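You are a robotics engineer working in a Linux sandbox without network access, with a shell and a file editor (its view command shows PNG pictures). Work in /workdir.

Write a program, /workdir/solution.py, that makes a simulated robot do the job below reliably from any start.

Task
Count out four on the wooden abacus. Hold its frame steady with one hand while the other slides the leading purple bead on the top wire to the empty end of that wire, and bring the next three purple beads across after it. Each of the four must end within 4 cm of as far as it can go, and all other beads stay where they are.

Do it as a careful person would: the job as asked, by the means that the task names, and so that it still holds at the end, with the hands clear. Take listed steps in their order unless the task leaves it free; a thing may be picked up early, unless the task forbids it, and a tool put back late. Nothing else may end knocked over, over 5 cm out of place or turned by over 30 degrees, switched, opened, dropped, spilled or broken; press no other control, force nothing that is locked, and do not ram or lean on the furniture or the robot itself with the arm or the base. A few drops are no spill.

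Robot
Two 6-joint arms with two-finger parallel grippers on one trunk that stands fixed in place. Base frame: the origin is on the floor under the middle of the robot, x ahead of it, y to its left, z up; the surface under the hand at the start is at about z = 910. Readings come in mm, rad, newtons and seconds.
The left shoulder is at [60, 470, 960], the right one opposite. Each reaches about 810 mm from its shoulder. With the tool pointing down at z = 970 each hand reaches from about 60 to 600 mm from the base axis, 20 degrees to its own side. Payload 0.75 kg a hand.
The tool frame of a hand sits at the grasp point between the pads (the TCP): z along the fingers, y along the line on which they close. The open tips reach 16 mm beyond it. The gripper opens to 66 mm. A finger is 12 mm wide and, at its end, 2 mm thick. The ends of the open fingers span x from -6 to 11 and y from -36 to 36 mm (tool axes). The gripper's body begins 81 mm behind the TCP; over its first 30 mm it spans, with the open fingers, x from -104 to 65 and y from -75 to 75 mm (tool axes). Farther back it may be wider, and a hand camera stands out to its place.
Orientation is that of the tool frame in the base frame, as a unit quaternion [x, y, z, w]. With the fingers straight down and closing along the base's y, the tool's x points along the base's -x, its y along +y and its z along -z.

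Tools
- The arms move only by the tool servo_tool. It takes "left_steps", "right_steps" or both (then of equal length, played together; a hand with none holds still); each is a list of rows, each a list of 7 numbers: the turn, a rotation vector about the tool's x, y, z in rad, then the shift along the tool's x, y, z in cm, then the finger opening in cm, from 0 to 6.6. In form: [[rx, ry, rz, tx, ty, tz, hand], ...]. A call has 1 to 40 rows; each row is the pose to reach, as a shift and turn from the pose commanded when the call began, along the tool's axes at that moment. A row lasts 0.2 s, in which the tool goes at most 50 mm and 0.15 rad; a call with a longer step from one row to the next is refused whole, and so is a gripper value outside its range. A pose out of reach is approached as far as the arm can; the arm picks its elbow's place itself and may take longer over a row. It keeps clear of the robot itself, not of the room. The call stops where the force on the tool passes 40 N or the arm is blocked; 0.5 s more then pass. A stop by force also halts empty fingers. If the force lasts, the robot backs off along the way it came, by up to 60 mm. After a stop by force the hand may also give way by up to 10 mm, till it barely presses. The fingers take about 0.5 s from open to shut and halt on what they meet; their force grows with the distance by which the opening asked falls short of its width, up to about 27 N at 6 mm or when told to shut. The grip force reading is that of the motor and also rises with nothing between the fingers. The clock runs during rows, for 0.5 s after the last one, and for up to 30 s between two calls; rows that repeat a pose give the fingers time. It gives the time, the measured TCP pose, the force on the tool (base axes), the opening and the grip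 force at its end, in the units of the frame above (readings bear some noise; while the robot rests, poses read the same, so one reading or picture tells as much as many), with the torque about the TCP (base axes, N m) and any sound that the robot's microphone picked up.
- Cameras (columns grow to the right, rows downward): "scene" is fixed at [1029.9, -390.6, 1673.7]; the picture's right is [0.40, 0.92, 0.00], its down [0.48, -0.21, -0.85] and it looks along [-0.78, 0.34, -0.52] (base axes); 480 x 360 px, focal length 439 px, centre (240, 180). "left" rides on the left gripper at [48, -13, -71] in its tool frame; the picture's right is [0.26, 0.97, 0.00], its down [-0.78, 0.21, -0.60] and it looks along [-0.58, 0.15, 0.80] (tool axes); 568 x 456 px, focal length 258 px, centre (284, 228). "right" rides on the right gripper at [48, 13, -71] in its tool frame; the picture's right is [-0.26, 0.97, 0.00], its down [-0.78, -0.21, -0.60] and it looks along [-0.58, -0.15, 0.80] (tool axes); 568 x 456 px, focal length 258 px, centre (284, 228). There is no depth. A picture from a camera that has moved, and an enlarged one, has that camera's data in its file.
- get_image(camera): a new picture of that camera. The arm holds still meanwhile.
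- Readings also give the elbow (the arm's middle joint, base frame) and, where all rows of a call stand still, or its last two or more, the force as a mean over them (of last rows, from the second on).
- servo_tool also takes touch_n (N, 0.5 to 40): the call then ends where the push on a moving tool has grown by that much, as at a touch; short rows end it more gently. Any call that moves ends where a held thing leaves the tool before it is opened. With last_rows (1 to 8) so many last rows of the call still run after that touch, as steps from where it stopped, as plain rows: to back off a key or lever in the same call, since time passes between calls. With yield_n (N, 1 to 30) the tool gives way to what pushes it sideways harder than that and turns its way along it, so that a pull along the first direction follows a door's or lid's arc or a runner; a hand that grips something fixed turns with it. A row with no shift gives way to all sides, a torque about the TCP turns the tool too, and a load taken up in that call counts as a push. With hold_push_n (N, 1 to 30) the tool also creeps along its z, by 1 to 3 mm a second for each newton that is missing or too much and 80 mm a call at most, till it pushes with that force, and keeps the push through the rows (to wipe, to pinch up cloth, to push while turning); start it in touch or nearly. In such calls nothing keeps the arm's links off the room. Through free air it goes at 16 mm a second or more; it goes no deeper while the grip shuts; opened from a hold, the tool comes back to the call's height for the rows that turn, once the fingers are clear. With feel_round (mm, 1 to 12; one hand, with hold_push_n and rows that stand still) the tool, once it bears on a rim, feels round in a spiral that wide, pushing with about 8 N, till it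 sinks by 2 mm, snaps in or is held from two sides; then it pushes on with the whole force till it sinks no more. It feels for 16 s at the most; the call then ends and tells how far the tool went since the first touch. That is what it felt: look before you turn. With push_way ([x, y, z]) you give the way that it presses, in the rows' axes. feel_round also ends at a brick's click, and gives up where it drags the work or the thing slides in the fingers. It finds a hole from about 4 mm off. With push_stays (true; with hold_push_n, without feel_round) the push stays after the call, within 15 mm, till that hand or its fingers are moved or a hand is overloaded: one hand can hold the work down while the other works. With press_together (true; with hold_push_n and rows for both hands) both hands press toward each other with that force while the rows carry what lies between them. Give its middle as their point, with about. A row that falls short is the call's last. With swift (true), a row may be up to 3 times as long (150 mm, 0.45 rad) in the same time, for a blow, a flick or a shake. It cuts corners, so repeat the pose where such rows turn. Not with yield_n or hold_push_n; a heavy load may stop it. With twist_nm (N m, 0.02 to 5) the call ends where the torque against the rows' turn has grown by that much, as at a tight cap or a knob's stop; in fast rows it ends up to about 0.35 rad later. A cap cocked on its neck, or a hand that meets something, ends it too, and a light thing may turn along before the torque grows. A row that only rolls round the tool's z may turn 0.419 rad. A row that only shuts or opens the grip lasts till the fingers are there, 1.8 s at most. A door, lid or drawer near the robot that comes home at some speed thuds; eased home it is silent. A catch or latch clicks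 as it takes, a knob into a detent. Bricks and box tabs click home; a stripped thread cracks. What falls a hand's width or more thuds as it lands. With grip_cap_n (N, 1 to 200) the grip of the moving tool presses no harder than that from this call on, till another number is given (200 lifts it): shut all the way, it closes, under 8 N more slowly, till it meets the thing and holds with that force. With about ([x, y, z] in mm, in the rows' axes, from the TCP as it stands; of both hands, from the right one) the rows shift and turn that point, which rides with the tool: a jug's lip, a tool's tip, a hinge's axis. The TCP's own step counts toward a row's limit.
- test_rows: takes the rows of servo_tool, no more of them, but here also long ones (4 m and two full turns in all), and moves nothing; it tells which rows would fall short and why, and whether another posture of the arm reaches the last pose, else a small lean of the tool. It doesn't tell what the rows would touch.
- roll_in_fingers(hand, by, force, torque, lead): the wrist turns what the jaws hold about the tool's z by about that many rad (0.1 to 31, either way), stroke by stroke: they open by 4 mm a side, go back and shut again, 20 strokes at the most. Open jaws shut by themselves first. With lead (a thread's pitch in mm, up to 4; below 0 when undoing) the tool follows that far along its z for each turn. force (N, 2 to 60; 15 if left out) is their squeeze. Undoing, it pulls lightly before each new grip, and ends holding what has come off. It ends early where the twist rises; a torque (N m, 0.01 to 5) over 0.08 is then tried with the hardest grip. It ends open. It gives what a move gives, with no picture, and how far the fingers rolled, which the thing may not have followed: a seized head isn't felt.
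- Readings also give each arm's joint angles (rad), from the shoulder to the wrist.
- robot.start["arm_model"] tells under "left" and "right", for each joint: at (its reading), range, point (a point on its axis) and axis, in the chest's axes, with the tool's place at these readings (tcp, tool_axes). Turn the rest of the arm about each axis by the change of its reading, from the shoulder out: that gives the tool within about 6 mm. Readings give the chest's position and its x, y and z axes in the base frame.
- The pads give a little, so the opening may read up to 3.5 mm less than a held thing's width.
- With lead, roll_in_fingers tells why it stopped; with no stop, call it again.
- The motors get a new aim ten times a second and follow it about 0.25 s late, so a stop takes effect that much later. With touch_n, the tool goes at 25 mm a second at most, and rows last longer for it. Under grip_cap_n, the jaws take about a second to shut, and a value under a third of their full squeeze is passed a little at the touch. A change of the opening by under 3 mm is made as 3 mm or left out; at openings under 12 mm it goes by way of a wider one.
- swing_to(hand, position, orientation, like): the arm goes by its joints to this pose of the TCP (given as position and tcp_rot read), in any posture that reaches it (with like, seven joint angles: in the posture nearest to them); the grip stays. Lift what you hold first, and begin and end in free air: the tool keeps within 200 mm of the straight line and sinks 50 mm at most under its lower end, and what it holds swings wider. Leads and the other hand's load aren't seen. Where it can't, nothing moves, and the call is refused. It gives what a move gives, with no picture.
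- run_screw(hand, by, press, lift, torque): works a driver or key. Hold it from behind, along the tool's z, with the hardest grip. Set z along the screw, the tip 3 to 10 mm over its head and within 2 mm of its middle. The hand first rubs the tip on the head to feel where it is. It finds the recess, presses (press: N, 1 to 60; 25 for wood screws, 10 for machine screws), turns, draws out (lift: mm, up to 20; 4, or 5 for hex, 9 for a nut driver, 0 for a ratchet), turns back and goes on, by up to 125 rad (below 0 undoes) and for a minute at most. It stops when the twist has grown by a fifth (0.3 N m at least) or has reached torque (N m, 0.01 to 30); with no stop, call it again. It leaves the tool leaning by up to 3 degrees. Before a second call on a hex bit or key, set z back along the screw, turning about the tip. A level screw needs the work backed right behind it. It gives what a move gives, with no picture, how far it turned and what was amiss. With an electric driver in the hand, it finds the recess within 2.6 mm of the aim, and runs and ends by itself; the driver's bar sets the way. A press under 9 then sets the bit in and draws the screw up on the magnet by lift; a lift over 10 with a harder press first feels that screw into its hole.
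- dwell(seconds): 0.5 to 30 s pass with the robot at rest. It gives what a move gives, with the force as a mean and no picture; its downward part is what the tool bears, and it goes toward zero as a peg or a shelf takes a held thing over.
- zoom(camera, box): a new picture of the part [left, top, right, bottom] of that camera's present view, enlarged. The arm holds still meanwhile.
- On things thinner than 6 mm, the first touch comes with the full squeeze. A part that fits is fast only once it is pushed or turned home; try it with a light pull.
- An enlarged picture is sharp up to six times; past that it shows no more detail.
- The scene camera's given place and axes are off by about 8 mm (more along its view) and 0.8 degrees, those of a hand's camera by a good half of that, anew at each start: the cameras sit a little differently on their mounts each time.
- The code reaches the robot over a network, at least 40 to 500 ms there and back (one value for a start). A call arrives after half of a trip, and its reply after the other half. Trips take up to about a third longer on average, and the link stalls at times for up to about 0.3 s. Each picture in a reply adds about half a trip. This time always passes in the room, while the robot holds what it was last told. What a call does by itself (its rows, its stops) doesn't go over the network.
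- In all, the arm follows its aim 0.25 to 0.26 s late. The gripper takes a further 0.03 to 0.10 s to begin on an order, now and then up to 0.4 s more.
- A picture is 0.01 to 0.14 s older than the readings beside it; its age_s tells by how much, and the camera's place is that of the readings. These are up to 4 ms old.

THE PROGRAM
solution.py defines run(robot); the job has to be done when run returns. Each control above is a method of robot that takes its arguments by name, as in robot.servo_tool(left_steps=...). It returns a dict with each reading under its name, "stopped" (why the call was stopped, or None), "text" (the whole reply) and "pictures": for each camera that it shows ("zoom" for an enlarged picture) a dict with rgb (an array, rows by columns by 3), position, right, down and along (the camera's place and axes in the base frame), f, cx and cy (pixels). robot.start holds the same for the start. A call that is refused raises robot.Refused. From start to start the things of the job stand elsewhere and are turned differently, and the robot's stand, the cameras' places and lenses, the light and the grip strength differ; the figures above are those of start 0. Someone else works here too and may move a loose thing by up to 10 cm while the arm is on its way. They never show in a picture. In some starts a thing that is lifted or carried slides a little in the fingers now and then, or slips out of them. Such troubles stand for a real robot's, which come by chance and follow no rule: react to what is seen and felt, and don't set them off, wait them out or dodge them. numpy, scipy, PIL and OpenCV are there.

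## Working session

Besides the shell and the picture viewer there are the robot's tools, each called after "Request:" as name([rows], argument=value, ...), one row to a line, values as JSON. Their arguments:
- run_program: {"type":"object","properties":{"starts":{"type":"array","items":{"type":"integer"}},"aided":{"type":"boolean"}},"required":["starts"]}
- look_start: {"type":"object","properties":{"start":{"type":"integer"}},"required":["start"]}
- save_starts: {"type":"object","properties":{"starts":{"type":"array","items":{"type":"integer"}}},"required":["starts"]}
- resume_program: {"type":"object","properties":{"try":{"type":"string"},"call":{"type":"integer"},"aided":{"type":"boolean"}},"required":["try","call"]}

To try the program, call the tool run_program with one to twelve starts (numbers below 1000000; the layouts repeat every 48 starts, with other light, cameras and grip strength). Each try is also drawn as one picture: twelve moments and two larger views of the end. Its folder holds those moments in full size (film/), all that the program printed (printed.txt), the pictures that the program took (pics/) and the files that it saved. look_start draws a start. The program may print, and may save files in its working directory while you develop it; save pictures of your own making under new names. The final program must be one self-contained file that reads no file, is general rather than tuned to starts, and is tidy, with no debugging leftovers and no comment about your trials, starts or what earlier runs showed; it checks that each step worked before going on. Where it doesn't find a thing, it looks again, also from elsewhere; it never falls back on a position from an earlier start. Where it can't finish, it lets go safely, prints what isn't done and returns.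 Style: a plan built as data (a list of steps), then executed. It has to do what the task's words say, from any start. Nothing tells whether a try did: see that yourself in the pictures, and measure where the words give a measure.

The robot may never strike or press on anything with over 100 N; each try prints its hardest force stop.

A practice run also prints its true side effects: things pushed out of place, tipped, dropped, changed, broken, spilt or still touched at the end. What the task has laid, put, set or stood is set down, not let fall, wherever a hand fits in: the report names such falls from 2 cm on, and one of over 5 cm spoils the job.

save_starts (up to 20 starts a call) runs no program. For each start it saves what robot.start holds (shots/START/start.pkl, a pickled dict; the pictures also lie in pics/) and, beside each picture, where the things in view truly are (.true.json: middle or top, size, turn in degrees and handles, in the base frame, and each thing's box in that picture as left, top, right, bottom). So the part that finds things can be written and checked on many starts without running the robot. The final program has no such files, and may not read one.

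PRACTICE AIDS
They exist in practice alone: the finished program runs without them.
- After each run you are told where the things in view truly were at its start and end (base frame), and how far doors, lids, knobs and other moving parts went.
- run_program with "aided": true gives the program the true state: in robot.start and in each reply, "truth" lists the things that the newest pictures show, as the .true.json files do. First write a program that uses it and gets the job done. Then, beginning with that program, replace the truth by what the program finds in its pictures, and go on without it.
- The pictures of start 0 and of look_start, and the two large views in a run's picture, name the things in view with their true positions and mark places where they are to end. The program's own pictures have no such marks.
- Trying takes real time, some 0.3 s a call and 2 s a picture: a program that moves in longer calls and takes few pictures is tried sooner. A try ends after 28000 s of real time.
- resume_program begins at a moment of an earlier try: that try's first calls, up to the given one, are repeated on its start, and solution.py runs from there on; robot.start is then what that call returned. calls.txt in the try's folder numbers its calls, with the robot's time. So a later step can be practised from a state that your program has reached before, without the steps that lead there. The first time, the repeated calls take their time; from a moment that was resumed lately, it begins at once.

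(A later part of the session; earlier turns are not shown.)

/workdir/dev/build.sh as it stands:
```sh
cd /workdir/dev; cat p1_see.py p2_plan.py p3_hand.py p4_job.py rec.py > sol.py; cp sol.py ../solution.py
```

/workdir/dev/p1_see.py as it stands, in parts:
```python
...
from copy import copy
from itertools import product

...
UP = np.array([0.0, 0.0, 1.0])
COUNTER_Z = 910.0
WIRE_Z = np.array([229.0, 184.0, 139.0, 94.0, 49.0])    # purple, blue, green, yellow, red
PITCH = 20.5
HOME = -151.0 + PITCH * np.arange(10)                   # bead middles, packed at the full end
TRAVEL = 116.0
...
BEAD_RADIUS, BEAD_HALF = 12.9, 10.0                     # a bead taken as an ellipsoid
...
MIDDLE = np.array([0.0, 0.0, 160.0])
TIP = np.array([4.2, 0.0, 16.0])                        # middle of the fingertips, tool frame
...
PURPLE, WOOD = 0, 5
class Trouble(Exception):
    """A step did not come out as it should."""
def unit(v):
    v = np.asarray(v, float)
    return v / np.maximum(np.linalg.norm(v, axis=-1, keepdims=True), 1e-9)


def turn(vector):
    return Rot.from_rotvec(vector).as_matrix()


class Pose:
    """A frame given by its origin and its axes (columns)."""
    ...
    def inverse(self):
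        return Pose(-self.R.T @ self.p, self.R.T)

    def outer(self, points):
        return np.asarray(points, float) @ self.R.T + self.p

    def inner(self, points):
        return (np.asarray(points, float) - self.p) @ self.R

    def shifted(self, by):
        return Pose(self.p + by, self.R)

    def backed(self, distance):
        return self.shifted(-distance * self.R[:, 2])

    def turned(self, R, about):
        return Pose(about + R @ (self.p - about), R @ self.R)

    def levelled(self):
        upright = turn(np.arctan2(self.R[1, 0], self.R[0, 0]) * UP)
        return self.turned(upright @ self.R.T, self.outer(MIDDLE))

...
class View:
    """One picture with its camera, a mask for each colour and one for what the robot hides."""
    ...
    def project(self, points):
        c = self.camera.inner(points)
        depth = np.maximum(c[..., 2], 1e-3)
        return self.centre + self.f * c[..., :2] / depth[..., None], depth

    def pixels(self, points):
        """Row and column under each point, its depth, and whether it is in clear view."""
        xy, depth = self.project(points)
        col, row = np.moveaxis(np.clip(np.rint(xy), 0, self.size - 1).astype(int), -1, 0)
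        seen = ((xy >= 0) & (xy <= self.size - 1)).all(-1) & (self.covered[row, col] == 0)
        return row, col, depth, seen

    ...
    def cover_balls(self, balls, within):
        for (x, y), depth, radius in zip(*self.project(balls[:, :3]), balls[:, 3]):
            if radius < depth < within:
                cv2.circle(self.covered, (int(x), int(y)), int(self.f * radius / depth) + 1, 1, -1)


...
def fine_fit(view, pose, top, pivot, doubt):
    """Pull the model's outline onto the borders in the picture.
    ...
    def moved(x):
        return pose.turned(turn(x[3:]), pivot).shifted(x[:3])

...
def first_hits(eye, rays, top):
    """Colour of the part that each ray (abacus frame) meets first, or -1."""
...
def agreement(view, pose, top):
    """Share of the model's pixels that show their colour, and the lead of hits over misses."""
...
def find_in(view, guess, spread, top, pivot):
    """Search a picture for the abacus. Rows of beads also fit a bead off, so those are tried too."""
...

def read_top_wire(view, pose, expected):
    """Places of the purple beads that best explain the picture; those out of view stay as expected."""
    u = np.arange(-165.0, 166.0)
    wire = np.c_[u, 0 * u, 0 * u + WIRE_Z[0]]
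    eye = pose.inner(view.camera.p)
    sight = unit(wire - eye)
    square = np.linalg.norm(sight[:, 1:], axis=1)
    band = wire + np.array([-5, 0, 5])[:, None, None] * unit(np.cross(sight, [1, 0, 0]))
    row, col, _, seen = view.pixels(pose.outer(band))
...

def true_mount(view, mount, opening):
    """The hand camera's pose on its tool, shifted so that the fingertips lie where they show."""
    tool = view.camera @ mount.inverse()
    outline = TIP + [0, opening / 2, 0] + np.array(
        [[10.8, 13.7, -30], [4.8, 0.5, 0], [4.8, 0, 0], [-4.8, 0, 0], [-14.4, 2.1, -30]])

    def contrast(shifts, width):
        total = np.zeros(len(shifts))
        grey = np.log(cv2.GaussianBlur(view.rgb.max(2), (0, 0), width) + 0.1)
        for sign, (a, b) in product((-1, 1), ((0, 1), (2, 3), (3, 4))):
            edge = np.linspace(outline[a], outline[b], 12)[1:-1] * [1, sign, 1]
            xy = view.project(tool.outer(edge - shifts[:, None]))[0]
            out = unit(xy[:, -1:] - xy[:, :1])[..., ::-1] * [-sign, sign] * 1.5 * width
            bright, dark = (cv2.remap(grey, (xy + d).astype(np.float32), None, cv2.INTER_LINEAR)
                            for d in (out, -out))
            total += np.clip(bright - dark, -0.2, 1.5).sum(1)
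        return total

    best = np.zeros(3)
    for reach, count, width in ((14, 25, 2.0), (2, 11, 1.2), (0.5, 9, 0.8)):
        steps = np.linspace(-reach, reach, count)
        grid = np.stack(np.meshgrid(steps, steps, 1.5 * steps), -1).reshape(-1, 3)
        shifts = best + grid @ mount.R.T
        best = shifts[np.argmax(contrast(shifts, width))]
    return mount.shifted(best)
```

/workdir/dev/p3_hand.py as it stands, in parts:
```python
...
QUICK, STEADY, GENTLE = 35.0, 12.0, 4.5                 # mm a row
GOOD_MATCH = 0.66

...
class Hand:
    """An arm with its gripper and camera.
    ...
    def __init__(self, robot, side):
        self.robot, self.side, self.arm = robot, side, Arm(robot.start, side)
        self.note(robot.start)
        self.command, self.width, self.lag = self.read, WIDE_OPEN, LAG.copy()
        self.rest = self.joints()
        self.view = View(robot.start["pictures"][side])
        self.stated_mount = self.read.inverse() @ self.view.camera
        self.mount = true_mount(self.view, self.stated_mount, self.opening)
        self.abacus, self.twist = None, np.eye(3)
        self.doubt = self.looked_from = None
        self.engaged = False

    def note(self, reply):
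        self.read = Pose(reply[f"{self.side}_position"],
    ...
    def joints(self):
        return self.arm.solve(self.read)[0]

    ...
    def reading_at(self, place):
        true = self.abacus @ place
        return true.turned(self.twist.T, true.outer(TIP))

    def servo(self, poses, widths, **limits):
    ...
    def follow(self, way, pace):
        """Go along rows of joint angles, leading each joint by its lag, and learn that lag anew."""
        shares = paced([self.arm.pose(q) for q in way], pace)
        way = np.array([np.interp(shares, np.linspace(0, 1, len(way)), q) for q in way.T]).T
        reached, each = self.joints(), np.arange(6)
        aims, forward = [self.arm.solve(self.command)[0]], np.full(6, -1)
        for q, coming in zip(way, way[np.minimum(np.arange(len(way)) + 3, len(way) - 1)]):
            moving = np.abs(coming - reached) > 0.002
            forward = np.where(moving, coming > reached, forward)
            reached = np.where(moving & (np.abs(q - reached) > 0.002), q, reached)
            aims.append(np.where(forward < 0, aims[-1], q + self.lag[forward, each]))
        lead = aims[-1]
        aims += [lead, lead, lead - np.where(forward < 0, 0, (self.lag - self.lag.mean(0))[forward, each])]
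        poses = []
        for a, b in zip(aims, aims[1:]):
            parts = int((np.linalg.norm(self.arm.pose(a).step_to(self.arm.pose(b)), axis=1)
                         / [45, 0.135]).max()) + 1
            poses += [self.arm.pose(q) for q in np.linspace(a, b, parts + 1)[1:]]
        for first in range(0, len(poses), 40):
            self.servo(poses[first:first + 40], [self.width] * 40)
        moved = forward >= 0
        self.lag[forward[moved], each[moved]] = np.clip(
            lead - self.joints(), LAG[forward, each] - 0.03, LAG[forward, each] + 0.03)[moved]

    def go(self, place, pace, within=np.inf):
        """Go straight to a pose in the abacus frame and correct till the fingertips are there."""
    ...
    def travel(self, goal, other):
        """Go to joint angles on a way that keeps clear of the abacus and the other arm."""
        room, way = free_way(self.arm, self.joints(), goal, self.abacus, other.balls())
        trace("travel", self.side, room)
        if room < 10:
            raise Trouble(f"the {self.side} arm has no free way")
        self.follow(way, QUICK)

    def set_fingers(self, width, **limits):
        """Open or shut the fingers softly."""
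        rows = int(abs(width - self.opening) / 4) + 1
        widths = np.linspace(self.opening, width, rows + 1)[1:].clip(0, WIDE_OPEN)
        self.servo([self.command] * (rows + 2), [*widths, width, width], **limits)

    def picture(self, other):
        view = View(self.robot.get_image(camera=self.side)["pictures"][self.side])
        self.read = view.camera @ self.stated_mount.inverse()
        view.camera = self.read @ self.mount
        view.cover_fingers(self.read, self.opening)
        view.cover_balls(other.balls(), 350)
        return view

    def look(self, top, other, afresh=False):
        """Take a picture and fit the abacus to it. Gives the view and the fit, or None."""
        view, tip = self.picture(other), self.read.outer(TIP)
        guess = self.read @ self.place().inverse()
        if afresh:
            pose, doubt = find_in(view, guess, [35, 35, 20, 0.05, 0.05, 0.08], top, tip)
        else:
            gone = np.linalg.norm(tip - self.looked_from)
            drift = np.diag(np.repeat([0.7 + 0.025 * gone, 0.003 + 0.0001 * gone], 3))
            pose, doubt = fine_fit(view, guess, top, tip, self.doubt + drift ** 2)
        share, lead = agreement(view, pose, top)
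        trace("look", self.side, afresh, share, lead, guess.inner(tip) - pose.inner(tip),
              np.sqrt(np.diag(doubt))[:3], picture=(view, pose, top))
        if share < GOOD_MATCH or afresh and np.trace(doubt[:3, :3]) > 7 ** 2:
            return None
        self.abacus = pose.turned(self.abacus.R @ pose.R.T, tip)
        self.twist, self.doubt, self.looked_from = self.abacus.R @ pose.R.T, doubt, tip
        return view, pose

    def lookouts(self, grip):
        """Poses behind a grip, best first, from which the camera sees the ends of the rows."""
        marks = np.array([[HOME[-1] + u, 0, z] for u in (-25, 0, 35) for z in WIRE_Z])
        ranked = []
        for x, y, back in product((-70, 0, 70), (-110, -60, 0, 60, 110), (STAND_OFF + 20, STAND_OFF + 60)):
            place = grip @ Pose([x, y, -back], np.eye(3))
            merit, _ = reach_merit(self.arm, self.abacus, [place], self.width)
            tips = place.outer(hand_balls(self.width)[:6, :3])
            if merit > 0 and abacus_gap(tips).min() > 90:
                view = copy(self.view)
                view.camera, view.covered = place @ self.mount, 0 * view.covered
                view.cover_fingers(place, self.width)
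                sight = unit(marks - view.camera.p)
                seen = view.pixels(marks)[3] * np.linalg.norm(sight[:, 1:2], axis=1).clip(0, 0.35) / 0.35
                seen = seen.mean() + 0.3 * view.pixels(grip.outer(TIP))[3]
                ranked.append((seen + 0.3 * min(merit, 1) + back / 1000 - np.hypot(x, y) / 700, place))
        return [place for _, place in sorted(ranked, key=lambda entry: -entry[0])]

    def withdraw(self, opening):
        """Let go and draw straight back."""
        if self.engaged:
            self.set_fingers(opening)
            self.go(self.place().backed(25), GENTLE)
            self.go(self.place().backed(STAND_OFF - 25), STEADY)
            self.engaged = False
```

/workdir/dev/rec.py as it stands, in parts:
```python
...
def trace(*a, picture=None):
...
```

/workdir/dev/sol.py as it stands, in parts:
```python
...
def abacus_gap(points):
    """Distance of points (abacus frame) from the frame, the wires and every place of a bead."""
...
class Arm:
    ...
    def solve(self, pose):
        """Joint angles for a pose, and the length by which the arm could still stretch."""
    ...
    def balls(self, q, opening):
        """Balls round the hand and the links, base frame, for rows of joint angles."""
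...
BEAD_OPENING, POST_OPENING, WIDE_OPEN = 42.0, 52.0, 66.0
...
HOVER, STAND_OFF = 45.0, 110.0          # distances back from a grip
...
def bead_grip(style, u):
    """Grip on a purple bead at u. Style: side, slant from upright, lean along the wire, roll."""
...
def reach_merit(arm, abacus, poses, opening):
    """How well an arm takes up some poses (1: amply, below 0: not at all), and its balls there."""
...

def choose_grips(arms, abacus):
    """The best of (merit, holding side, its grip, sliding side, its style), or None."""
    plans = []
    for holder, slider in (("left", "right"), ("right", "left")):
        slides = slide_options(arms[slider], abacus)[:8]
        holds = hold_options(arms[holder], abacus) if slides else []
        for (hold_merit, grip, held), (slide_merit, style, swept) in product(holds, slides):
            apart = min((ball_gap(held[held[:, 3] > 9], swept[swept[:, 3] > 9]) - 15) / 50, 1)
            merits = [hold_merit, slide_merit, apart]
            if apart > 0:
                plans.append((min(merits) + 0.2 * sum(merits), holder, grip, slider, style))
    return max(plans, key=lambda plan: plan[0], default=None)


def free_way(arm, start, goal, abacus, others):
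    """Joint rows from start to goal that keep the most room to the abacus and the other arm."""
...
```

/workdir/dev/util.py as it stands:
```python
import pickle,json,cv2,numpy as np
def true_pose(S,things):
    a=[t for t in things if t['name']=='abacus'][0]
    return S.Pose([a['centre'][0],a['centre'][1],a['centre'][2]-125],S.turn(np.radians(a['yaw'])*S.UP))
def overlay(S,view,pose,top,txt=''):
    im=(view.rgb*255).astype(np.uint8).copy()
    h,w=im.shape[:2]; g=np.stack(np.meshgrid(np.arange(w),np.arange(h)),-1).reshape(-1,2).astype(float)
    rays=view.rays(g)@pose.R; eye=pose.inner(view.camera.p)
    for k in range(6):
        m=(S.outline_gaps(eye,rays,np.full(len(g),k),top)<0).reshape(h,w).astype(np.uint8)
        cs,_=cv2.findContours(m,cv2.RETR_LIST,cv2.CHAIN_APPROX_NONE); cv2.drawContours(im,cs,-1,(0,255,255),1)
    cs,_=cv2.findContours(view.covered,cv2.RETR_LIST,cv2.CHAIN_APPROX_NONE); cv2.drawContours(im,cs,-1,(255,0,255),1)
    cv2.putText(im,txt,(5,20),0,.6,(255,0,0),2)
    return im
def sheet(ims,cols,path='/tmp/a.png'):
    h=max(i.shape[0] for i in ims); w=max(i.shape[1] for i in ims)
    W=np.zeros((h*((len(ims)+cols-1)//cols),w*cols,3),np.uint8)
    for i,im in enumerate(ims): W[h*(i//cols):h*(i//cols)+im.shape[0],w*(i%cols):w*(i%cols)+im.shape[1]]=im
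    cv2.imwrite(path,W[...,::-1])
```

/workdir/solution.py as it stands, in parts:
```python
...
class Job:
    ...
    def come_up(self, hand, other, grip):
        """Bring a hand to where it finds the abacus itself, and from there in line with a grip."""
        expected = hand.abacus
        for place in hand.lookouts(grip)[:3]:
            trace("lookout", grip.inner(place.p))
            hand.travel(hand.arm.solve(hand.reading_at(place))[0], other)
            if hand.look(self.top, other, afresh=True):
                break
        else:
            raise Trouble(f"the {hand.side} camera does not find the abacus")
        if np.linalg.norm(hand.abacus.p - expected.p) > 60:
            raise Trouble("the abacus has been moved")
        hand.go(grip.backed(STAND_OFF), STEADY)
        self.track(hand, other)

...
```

```bash
cd /workdir/dev; python - <<'EOF'
s=open('p1_see.py').read()
a=s.index('def read_top_wire'); b=s.index('def true_mount')
s=s[:a]+'''def read_wire(view, pose, wire, expected):
    """Places of one wire's beads that best explain the picture. Unseen ones stay as expected."""
    u = np.arange(-165.0, 166.0)
    points = np.c_[u, 0 * u, 0 * u + WIRE_Z[wire]]
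    eye = pose.inner(view.camera.p)
    sight = unit(points - eye)
    square = np.linalg.norm(sight[:, 1:], axis=1)
    sideways = np.array([-5, 0, 5, -20, 20])[:, None, None] * unit(np.cross(sight, [1, 0, 0]))
    row, col, _, seen = view.pixels(pose.outer(points + sideways))
    shown = view.masks[wire, row, col] & seen
    filled, backdrop = grey_closing(shown[:3].any(0), 9), shown[3:].any(0)
    clear = seen[:3].all(0) & np.isin(first_hits(eye, sight, expected + 1e4), (-1, wire))
    evidence = np.where(filled, 1.0 - backdrop, -0.8 * clear) * np.clip(3 * square - 1, 0, 1)

    # The cost of an arrangement is the evidence left in its gaps plus the surprise at each bead.
    total = np.r_[0, np.cumsum(evidence)]
    reach = np.hypot(BEAD_HALF, BEAD_RADIUS * sight[:, 0] / square.clip(0.3))
    before, after = (np.interp(u + r, np.r_[u, 166] - 0.5, total) for r in (-reach, reach))
    between = np.where((u - reach) > (u + reach)[:, None], before - after[:, None], 0)
    between[u - u[:, None] < PITCH - 0.6] = np.inf
    off = np.abs(u - expected[:, None])
    surprise = 3 * (1 - np.exp(-off / 10)) + 0.015 * off
    cost, choices = before + surprise[0], []
    for k in range(1, 10):
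        costs = cost[:, None] + between
        choices.append(costs.argmin(0))
        cost = costs.min(0) + surprise[k]
    places = [np.argmin(cost - after)]
    for choice in reversed(choices):
        places.append(choice[places[-1]])
    found = u[places[::-1]]
    return np.where(np.abs(found - expected) < 8, expected, found)


'''+s[b:]
open('p1_see.py','w').write(s)

s=open('p2_plan.py').read()
s=s.replace('''def choose_grips(arms, abacus):
    """The best of (merit, holding side, its grip, sliding side, its style), or None."""''','''def choose_grips(arms, abacus):
    """Ways to share out the work, best first: (merit, holding side, grip, sliding side, style)."""''')
s=s.replace("    return max(plans, key=lambda plan: plan[0], default=None)","    return sorted(plans, key=lambda plan: -plan[0])")
open('p2_plan.py','w').write(s)

s=open('p3_hand.py').read()
s=s.replace("GOOD_MATCH = 0.66","GOOD_MATCH = 0.58")
s=s.replace("        self.engaged = False\n\n    def note","        self.span = WIDE_OPEN\n\n    def note")
s=s.replace('''        moved = forward >= 0
''','''        moved = (forward >= 0) & (self.width > 0)
''')
a=s.index('    def set_fingers'); b=s.index('    def picture')
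s=s[:a]+'''    def set_fingers(self, width, **limits):
        """Open or shut the fingers softly."""
        rows = int(abs(width - self.opening) / 4) + 1
        widths = np.linspace(self.opening, width, rows + 1)[1:].clip(0, WIDE_OPEN)
        self.servo([self.command] * (rows + 2), [*widths, width, width], **limits)

    def open(self, span=None):
        self.span = span or self.span
        self.set_fingers(self.span)
        if abs(self.opening - self.span) > 4:
            self.set_fingers(self.span)
        if abs(self.opening - self.span) > 4:
            raise Trouble(f"the {self.side} gripper does not open")

'''+s[b:]
a=s.index('    def withdraw')
s=s[:a]+'''    def withdraw(self, distance):
        """Let go and draw straight back till the fingertips are that far from the abacus."""
        if self.width == 0:
            self.open()
        for gap, pace in ((20, GENTLE), (distance, STEADY)):
            missing = gap - max(abacus_gap(self.place().outer(TIP)), 0)
            if missing > 5:
                self.go(self.place().backed(missing), pace)
'''
open('p3_hand.py','w').write(s)
EOF
cat > p4_job.py <<'EOF'


# ---------------------------------------------------------------- the job

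ACROSS = HOME + TRAVEL - 5              # where beads are let go: just short of their stop
TOLERANCE = 10.0                        # a bead this near its place is left alone
LEAD = 1.5                              # beads are gripped a little toward the empty end
POST_GRIP_N, BEAD_GRIP_N = 14, 6
TABLE_MIDDLE = Pose([460, 0, COUNTER_Z], np.eye(3))
ATTEMPTS = 5


class Job:
    """The steps of the job. Each checks its outcome and raises Trouble if that is wrong."""

    def __init__(self, robot):
        self.robot = robot
        self.hands = {side: Hand(robot, side) for side in ("left", "right")}
        self.holder, self.slider = self.hands.values()
        self.top = HOME.copy()
        self.grip = self.style = self.in_scene = None
        self.attempt = 0

    def scene_view(self, abacus, enlarged):
        if enlarged:
            whole = View(self.robot.start["pictures"]["scene"])
            corners = whole.project(abacus.outer(list(product((-240, 240), (-90, 90), (-20, 290)))))[0]
            box = np.r_[corners.min(0).clip(0, whole.size - 60), corners.max(0).clip(60, whole.size)]
            view = View(self.robot.zoom(camera="scene", box=box.astype(int).tolist())["pictures"]["zoom"])
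        else:
            view = View(self.robot.get_image(camera="scene")["pictures"]["scene"])
        for hand in self.hands.values():
            view.cover_balls(hand.balls(), np.linalg.norm(abacus.p - view.camera.p))
        return view

    def find_by_scene(self):
        pose = TABLE_MIDDLE
        for enlarged, spread in ((False, [130, 170, 10, 0.015, 0.015, 2.5]),
                                 (True, [15, 15, 15, 0.015, 0.015, 0.03])):
            view = self.scene_view(pose, enlarged)
            pose, _ = find_in(view, pose, spread, self.top, pose.outer(MIDDLE))
            share, lead = agreement(view, pose, self.top)
            trace("scene", share, lead, pose.p, np.degrees(np.arctan2(pose.R[1, 0], pose.R[0, 0])), picture=(view, pose, self.top))
        return pose if share > GOOD_MATCH and lead > 100 else None

    def find_by_hands(self):
        """Turn one hand's camera after the other to the middle of the counter."""
        for (hand, other), x in product(permutations(self.hands.values()), (240, 330)):
            side = np.sign(hand.arm.shoulder[1])
            downward = np.diag([-1.0, 1.0, -1.0])
            facing = turn(-side * (0.5 + x / 450) * UP) @ turn([0, -0.55, 0]) @ downward
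            hand.follow(np.linspace(hand.joints(), hand.arm.solve(Pose([x, side * 430, 1240], facing))[0], 15), QUICK)
            view = hand.picture(other)
            hand.follow(np.linspace(hand.joints(), hand.rest, 15), QUICK)
            pose, _ = find_in(view, TABLE_MIDDLE, [130, 170, 25, 0.05, 0.05, 2.5], self.top,
                              TABLE_MIDDLE.outer(MIDDLE))
            share, lead = agreement(view, pose, self.top)
            trace("scene", share, lead, pose.p, np.degrees(np.arctan2(pose.R[1, 0], pose.R[0, 0])), picture=(view, pose, self.top))
            if share > GOOD_MATCH and lead > 150:
                return pose
        raise Trouble("no camera finds it")

    def find_abacus(self):
        self.in_scene = self.find_by_scene()
        abacus = (self.in_scene or self.find_by_hands()).levelled()
        for hand in self.hands.values():
            hand.abacus, hand.twist = abacus.shifted((COUNTER_Z - abacus.p[2]) * UP), np.eye(3)

    def check_unmoved(self):
        """Make sure that the fixed camera does not see the abacus better in another place."""
        if self.in_scene:
            view = self.scene_view(self.in_scene, True)
            now, _ = find_in(view, self.in_scene, [50, 50, 5, 0.01, 0.01, 0.15], self.top,
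                             self.in_scene.outer(MIDDLE))
            (share, lead), (old_share, _) = (agreement(view, pose, self.top) for pose in (now, self.in_scene))
            trace("unmoved", share, old_share, lead, now.p - self.in_scene.p)
            if lead > 100 and share > old_share + 0.15:
                raise Trouble("the abacus has been moved")

    def share_out(self):
        arms = {side: hand.arm for side, hand in self.hands.items()}
        choices = choose_grips(arms, self.holder.abacus)
        if not choices:
            raise Trouble("the arms cannot reach both the frame and the beads")
        good = [choice for choice in choices if choice[0] > choices[0][0] - 0.3]
        _, holder, self.grip, slider, self.style = good[max(self.attempt - 1, 0) * len(good) // ATTEMPTS]
        self.holder, self.slider = self.hands[holder], self.hands[slider]
        trace("plan", _, holder, self.grip.outer(TIP), self.grip.R[:, 2], self.grip.R[2, 0], np.degrees(self.style[1:3]), self.style[3])

    def come_up(self, hand, other, grip, span):
        """Bring a hand to where it finds the abacus itself, and from there in line with a grip."""
        hand.open(span)
        expected = hand.abacus
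        for place in hand.lookouts(grip)[:3]:
            trace("lookout", grip.inner(place.p))
            hand.travel(hand.arm.solve(hand.reading_at(place))[0], other)
            if hand is self.holder:
                self.check_unmoved()
            if hand.look(self.top, other, afresh=True):
                break
        else:
            raise Trouble(f"the {hand.side} camera does not find the abacus")
        if np.linalg.norm(hand.abacus.outer(grip.p) - expected.outer(grip.p)) > 85:
            raise Trouble("the abacus has been moved")
        hand.go(grip.backed(STAND_OFF), STEADY)
        hand.track(self.top, other)

    def hold_frame(self):
        hand = self.holder
        self.come_up(hand, self.slider, self.grip, POST_OPENING)
        for back, pace, within in ((HOVER, STEADY, 4), (20, GENTLE, 2.5)):
            hand.go(self.grip.backed(back), pace, within)
            self.check_unmoved()
            hand.track(self.top, self.slider)
        hand.go(self.grip, GENTLE, 1.5)
        hand.set_fingers(0, grip_cap_n=POST_GRIP_N)
        trace("held", hand.opening)
        self.check_hold()

    def check_hold(self):
        if not 11 < self.holder.opening < 24:
            raise Trouble("the frame is not held")

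    def ready_slider(self):
        self.come_up(self.slider, self.holder, bead_grip(self.style, HOME[-1]), BEAD_OPENING)

    def survey(self, u, back=HOVER):
        """Hover before a place on the top wire and see where its beads are."""
        hand = self.slider
        hand.go(bead_grip(self.style, np.clip(u, HOME[6], ACROSS[9])).backed(back), STEADY, 6)
        view, pose, self.top = hand.track(self.top, self.holder, beads_loose=True)
        trace("top", self.top - HOME)
        return view, pose

    def slide(self, index, goal):
        hand = self.slider
        grip = bead_grip(self.style, self.top[index] + LEAD)
        if reach_merit(hand.arm, hand.abacus, [grip], BEAD_OPENING)[0] < -0.15:
            raise Trouble("the bead is out of reach")
        hand.go(grip.backed(22), GENTLE, 2)
        hand.go(grip, GENTLE, 1.5)
        hand.set_fingers(0, grip_cap_n=BEAD_GRIP_N)
        trace("gripped", hand.opening)
        if 17 < hand.opening < 30:
            self.check_hold()
            hand.go(bead_grip(self.style, goal + LEAD), GENTLE)
            self.top[index] = hand.place().outer(TIP)[0] - LEAD
            trace("slid", hand.opening)
        hand.withdraw(HOVER - 15)

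    def bring(self, index, goal):
        """Slide a purple bead to its place, till a look from right before it shows it there."""
        for _ in range(7):
            expected = self.top[index]
            self.survey(expected)
            if abs(self.top[index] - expected) < 2 * TOLERANCE:
                if abs(self.top[index] - goal) < TOLERANCE:
                    return
                self.slide(index, goal)
        raise Trouble("the bead does not get to its place")

    def stand_back(self):
        """Take the sliding hand to where its camera looks along the whole top wire."""
        faces_full_end = bead_grip(self.style, 0).R[0, 0] > 0
        self.survey(ACROSS[9] if faces_full_end else HOME[6], STAND_OFF)

    def let_go(self):
        self.holder.withdraw(STAND_OFF - 5)

    def check_result(self):
        view, pose, self.top = self.slider.track(self.top, self.holder, beads_loose=True)
        trace("top", self.top - HOME)
        if np.abs(self.top - np.r_[HOME[:6], ACROSS[6:]]).max() > 2 * TOLERANCE:
            raise Trouble("the purple beads have not stayed in their places")
        for wire, name in enumerate(("blue", "green", "yellow", "red"), 1):
            if np.abs(read_wire(view, pose, wire, HOME) - HOME).max() > TOLERANCE:
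                print(f"Not right: a {name} bead has moved.")

    def back_out(self):
        """Let go with both hands and take them back to where they began."""
        pairs = [(self.slider, self.holder), (self.holder, self.slider)] if self.grip else []
        for hand, other in pairs:
            try:
                hand.withdraw(STAND_OFF - 5)
                hand.travel(hand.rest, other)
            except (Trouble, self.robot.Refused) as trouble:
                print(f"The {hand.side} hand stays where it is: {trouble}.")
        self.grip = None


PLAN = [
    ("find the abacus", Job.find_abacus),
    ("share out the work between the hands", Job.share_out),
    ("take hold of the frame", Job.hold_frame),
    ("bring the other hand up to the top wire", Job.ready_slider),
    ("slide the leading purple bead across", Job.bring, 9, ACROSS[9]),
    ("slide the second purple bead across", Job.bring, 8, ACROSS[8]),
    ("slide the third purple bead across", Job.bring, 7, ACROSS[7]),
    ("slide the fourth purple bead across", Job.bring, 6, ACROSS[6]),
    ("see that the other purple beads are at the full end", Job.bring, 5, HOME[5] + 1),
    ("take the sliding hand away", Job.stand_back),
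    ("let go of the frame", Job.let_go),
    ("check the result", Job.check_result),
]


def run(robot):
    job = Job(robot)
    for job.attempt in range(ATTEMPTS):
        for number, (name, step, *arguments) in enumerate(PLAN):
            try:
                trace("STEP", name)
                step(job, *arguments)
            except (Trouble, robot.Refused) as trouble:
                print(f"Could not {name}: {trouble}.")
                job.back_out()
                break
        else:
            print("Done: four purple beads are at the empty end.")
            return
    print("Not done: " + "; ".join(name for name, *_ in PLAN[number:]) + ".")
EOF
python - <<'EOF'
s=open('/workdir/dev/p3_hand.py').read()
a=s.index('    def look(self'); b=s.index('    def lookouts')
s=s[:a]+'''    def adopt(self, pose, doubt):
        """Take over a fit of the abacus, which truly stands upright."""
        self.twist, self.doubt = self.abacus.R @ pose.R.T, doubt
        self.looked_from = self.read.outer(TIP)
        self.abacus = pose.turned(self.twist, self.looked_from)

    def find(self, top, other):
        """Search a new picture for the abacus. Tells whether it was found, and surely."""
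        view, tip = self.picture(other), self.read.outer(TIP)
        guess = self.read @ self.place().inverse()
        pose, doubt = find_in(view, guess, [35, 35, 20, 0.05, 0.05, 0.08], top, tip)
        trace("look", self.side, True, *agreement(view, pose, top), guess.inner(tip) - pose.inner(tip), np.sqrt(np.diag(doubt))[:3], picture=(view, pose, top))
        found = agreement(view, pose, top)[0] > GOOD_MATCH and np.trace(doubt[:3, :3]) < 7 ** 2
        if found:
            self.adopt(pose, doubt)
        return found

    def track(self, top, other, beads_loose=False):
        """Refine the last fit by a new picture. Gives the view, the fit and the top wire's beads."""
        view, tip = self.picture(other), self.read.outer(TIP)
        guess = self.read @ self.place().inverse()
        gone = np.linalg.norm(tip - self.looked_from)
        drift = np.diag(np.repeat([0.7 + 0.025 * gone, 0.003 + 0.0001 * gone], 3))
        shown = read_wire(view, guess, PURPLE, top) if beads_loose else top
        pose, doubt = fine_fit(view, guess, shown, tip, self.doubt + drift ** 2)
        shown = read_wire(view, pose, PURPLE, top) if beads_loose else top
        trace("look", self.side, False, *agreement(view, pose, shown), guess.inner(tip) - pose.inner(tip), np.sqrt(np.diag(doubt))[:3], picture=(view, pose, shown))
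        if agreement(view, pose, shown)[0] < GOOD_MATCH:
            raise Trouble(f"the abacus is not where the {self.side} hand expects it")
        self.adopt(pose, doubt)
        return view, pose, shown

'''+s[b:]
open('/workdir/dev/p3_hand.py','w').write(s)
s=open('/workdir/dev/p4_job.py').read()
s=s.replace("hand.look(self.top, other, afresh=True)","hand.find(self.top, other)")
open('/workdir/dev/p4_job.py','w').write(s)
s=open('/workdir/dev/p1_see.py').read()
s=s.replace("from itertools import product","from itertools import permutations, product")
open('/workdir/dev/p1_see.py','w').write(s)
EOF
sh build.sh
cat > t11.py <<'EOF'
import sol as S,time
from util import *
np.set_printoptions(precision=0,suppress=True,linewidth=200)
S.trace=lambda *a,**k:None
class R: pass
for s in range(48):
    r=R(); r.start=pickle.load(open(f'../shots/{s}/start.pkl','rb')); things={}
    for c in('scene','left','right'):
        for t in json.load(open(f'../shots/{s}/pics/000_{c}.true.json'))['things']: things[t['name']+str(t.get('centre'))]=t
    T=true_pose(S,list(things.values())); H={k:S.Hand(r,k) for k in('left','right')}
    m,h,g,sl,style=S.choose_grips({k:H[k].arm for k in H},T)[0]; balls=[]; info=[]
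    for hand,other,grip,w in((H[h],H[sl],g,52),(H[sl],H[h],S.bead_grip(style,S.HOME[-1]),42)):
        hand.abacus=T; hand.width=w; L=hand.lookouts(grip); q=hand.arm.solve(T@L[0])[0]
        room,way=S.free_way(hand.arm,hand.joints(),q,T,other.balls()); hand.read=T@grip
        balls.append(hand.arm.balls(np.vstack([way,hand.joints()]),w).reshape(-1,4)); info+=[len(L),grip.inner(L[0].p),int(room)]
    B=np.vstack(balls); near=[]
    for t in things.values():
        if 'size' in t and 'centre' in t and t['name']!='abacus' and t['centre'][2]>905:
            P=S.Pose(t['centre'],S.turn(np.radians(t.get('yaw',0))*S.UP)); near.append((int((np.linalg.norm((np.abs(P.inner(B[:,:3]))-np.array(t['size'])/2).clip(0),axis=1)-B[:,3]).min()),t['name'],t['size'][2]))
    print(s,'%.2f'%m,*info,'xmax %d zmin %d'%((B[:,0]+B[:,3]).max(),(B[:,2]-B[:,3])[B[:,0]>250].min()-910),min(near,default=''))
EOF
time python t11.py
```

```text
0 1.16 17 [   0. -110. -130.] 74 26 [   0.    0. -170.] 114 xmax 595 zmin 111 
1 1.17 30 [   0. -110. -170.] 152 28 [  -0.   -0. -170.] 148 xmax 446 zmin 132 
2 1.21 21 [  70. -110. -170.] 159 26 [   0.    0. -170.] 123 xmax 572 zmin 136 
3 1.21 29 [   0. -110. -130.] 120 26 [   0.   -0. -170.] 102 xmax 624 zmin 136 
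4 1.17 30 [   0.  110. -170.] 119 30 [  -0.    0. -170.] 151 xmax 460 zmin 114 
5 1.27 30 [   0. -110. -130.] 120 30 [   0.    0. -170.] 136 xmax 486 zmin 136 
6 1.46 30 [ -70. -110. -130.] 117 26 [   0.   -0. -170.] 154 xmax 496 zmin 199 
7 0.95 25 [   0.  110. -170.] 130 30 [  -0.    0. -170.] 116 xmax 551 zmin 105 
8 1.11 30 [  -0. -110. -130.] 77 27 [  70.   60. -170.] 106 xmax 521 zmin 114 
9 1.08 20 [   0.  110. -170.] 84 27 [  -0.    0. -170.] 115 xmax 608 zmin 114 
10 0.90 30 [   0. -110. -130.] 120 30 [   0.   -0. -170.] 116 xmax 580 zmin 136 
11 1.49 28 [  70. -110. -170.] 159 28 [  -0.   -0. -170.] 134 xmax 553 zmin 136 
12 1.41 30 [   0.  110. -130.] 120 27 [  70.  -60. -170.] 122 xmax 623 zmin 136 
13 1.41 29 [   0. -110. -130.] 120 30 [   0.   60. -170.] 86 xmax 441 zmin 136 
14 1.52 30 [   0.  110. -130.] 120 28 [   0.    0. -170.] 154 xmax 438 zmin 136 
15 1.23 28 [   0. -110. -130.] 120 27 [  -0.   -0. -170.] 105 xmax 640 zmin 136 
16 0.99 28 [   0.  110. -170.] 130 25 [   0.    0. -170.] 124 xmax 546 zmin 132 
17 1.29 27 [   0.   60. -130.] 109 30 [   0.    0. -170.] 116 xmax 623 zmin 136 
18 1.36 19 [  -0.  110. -130.] 122 25 [  70.  -60. -170.] 116 xmax 589 zmin 159 (337, 'juice glass', 85.0)
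19 1.41 30 [   0. -110. -130.] 120 28 [  70.   60. -170.] 127 xmax 590 zmin 136 
20 1.12 30 [   0.  110. -170.] 130 27 [  70.  -60. -170.] 106 xmax 494 zmin 132 
21 1.28 30 [   0.  110. -130.] 120 30 [   0.    0. -170.] 133 xmax 513 zmin 136 
22 1.29 30 [   0.  110. -130.] 120 30 [   0.    0. -170.] 115 xmax 612 zmin 136 
23 0.96 28 [   0.  -60. -170.] 119 26 [  70.   -0. -170.] 97 xmax 487 zmin 114 
24 0.56 30 [  -0. -110. -130.] 126 30 [   0.   -0. -170.] 116 xmax 501 zmin 162 
25 0.78 27 [   0.  110. -170.] 130 30 [   0.   -0. -170.] 116 xmax 509 zmin 105 
26 1.30 29 [   0. -110. -130.] 120 27 [  -0.    0. -170.] 117 xmax 627 zmin 136 
27 1.12 30 [   0.  110. -170.] 130 27 [  70.    0. -170.] 109 xmax 517 zmin 132 
28 0.30 22 [   0.  110. -170.] 134 26 [  -0.   -0. -170.] 115 xmax 605 zmin 136 
29 1.47 30 [   0.  110. -130.] 120 30 [   0.   -0. -170.] 153 xmax 540 zmin 136 
30 1.17 30 [   0. -110. -170.] 130 27 [   0.    0. -170.] 143 xmax 495 zmin 132 
31 1.27 30 [   0. -110. -130.] 120 30 [  -0.    0. -170.] 135 xmax 539 zmin 136 
32 1.31 19 [   0. -110. -130.] 116 25 [  70.   60. -170.] 98 xmax 563 zmin 132 
33 1.07 30 [   0. -110. -130.] 116 27 [  70.   60. -170.] 106 xmax 488 zmin 132 
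34 0.85 20 [  -0. -110. -130.] 122 26 [   0.   -0. -170.] 107 xmax 613 zmin 159 
35 1.06 22 [   0.  110. -170.] 134 26 [  -0.   -0. -170.] 129 xmax 573 zmin 136 
36 1.31 30 [   0. -110. -130.] 120 30 [   0.   -0. -170.] 130 xmax 600 zmin 136 
37 1.31 30 [   0.  110. -130.] 116 30 [  -0.    0. -170.] 116 xmax 522 zmin 132 
38 0.83 24 [   0. -110. -130.] 120 26 [  -0.    0. -170.] 107 xmax 577 zmin 136 
39 1.47 30 [   0.  110. -130.] 120 25 [  70.  -60. -170.] 116 xmax 600 zmin 136 
40 1.37 30 [   0.  110. -130.] 120 30 [  -0.   -0. -170.] 132 xmax 563 zmin 136 
41 1.37 30 [   0.  110. -130.] 120 30 [  -0.   -0. -170.] 133 xmax 562 zmin 136 
42 1.47 30 [   0. -110. -130.] 120 25 [  70.   -0. -170.] 113 xmax 610 zmin 136 
43 1.38 30 [   0.   60. -170.] 130 25 [  -0.   -0. -170.] 143 xmax 557 zmin 132 (237, 'salad plate', 24.0)
44 1.21 30 [   0.  110. -130.] 116 27 [  70.  -60. -170.] 106 xmax 515 zmin 132 
45 0.86 12 [   0. -110. -130.] 37 26 [   0.   -0. -170.] 128 xmax 638 zmin 97 
46 1.21 30 [   0.  110. -130.] 120 30 [  -0.  -60. -170.] 86 xmax 556 zmin 136 
47 1.21 28 [   0.  110. -130.] 120 26 [   0.  -60. -170.] 84 xmax 638 zmin 136 
real	1m14.624s
user	1m13.020s
sys	0m1.987s
```

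```bash
cd /workdir/dev; sed -i 's/seen + 0.3 \* min(merit, 1)/seen + 0.5 * min(merit, 1)/' p3_hand.py; sh build.sh
```

```text
(no output)
```

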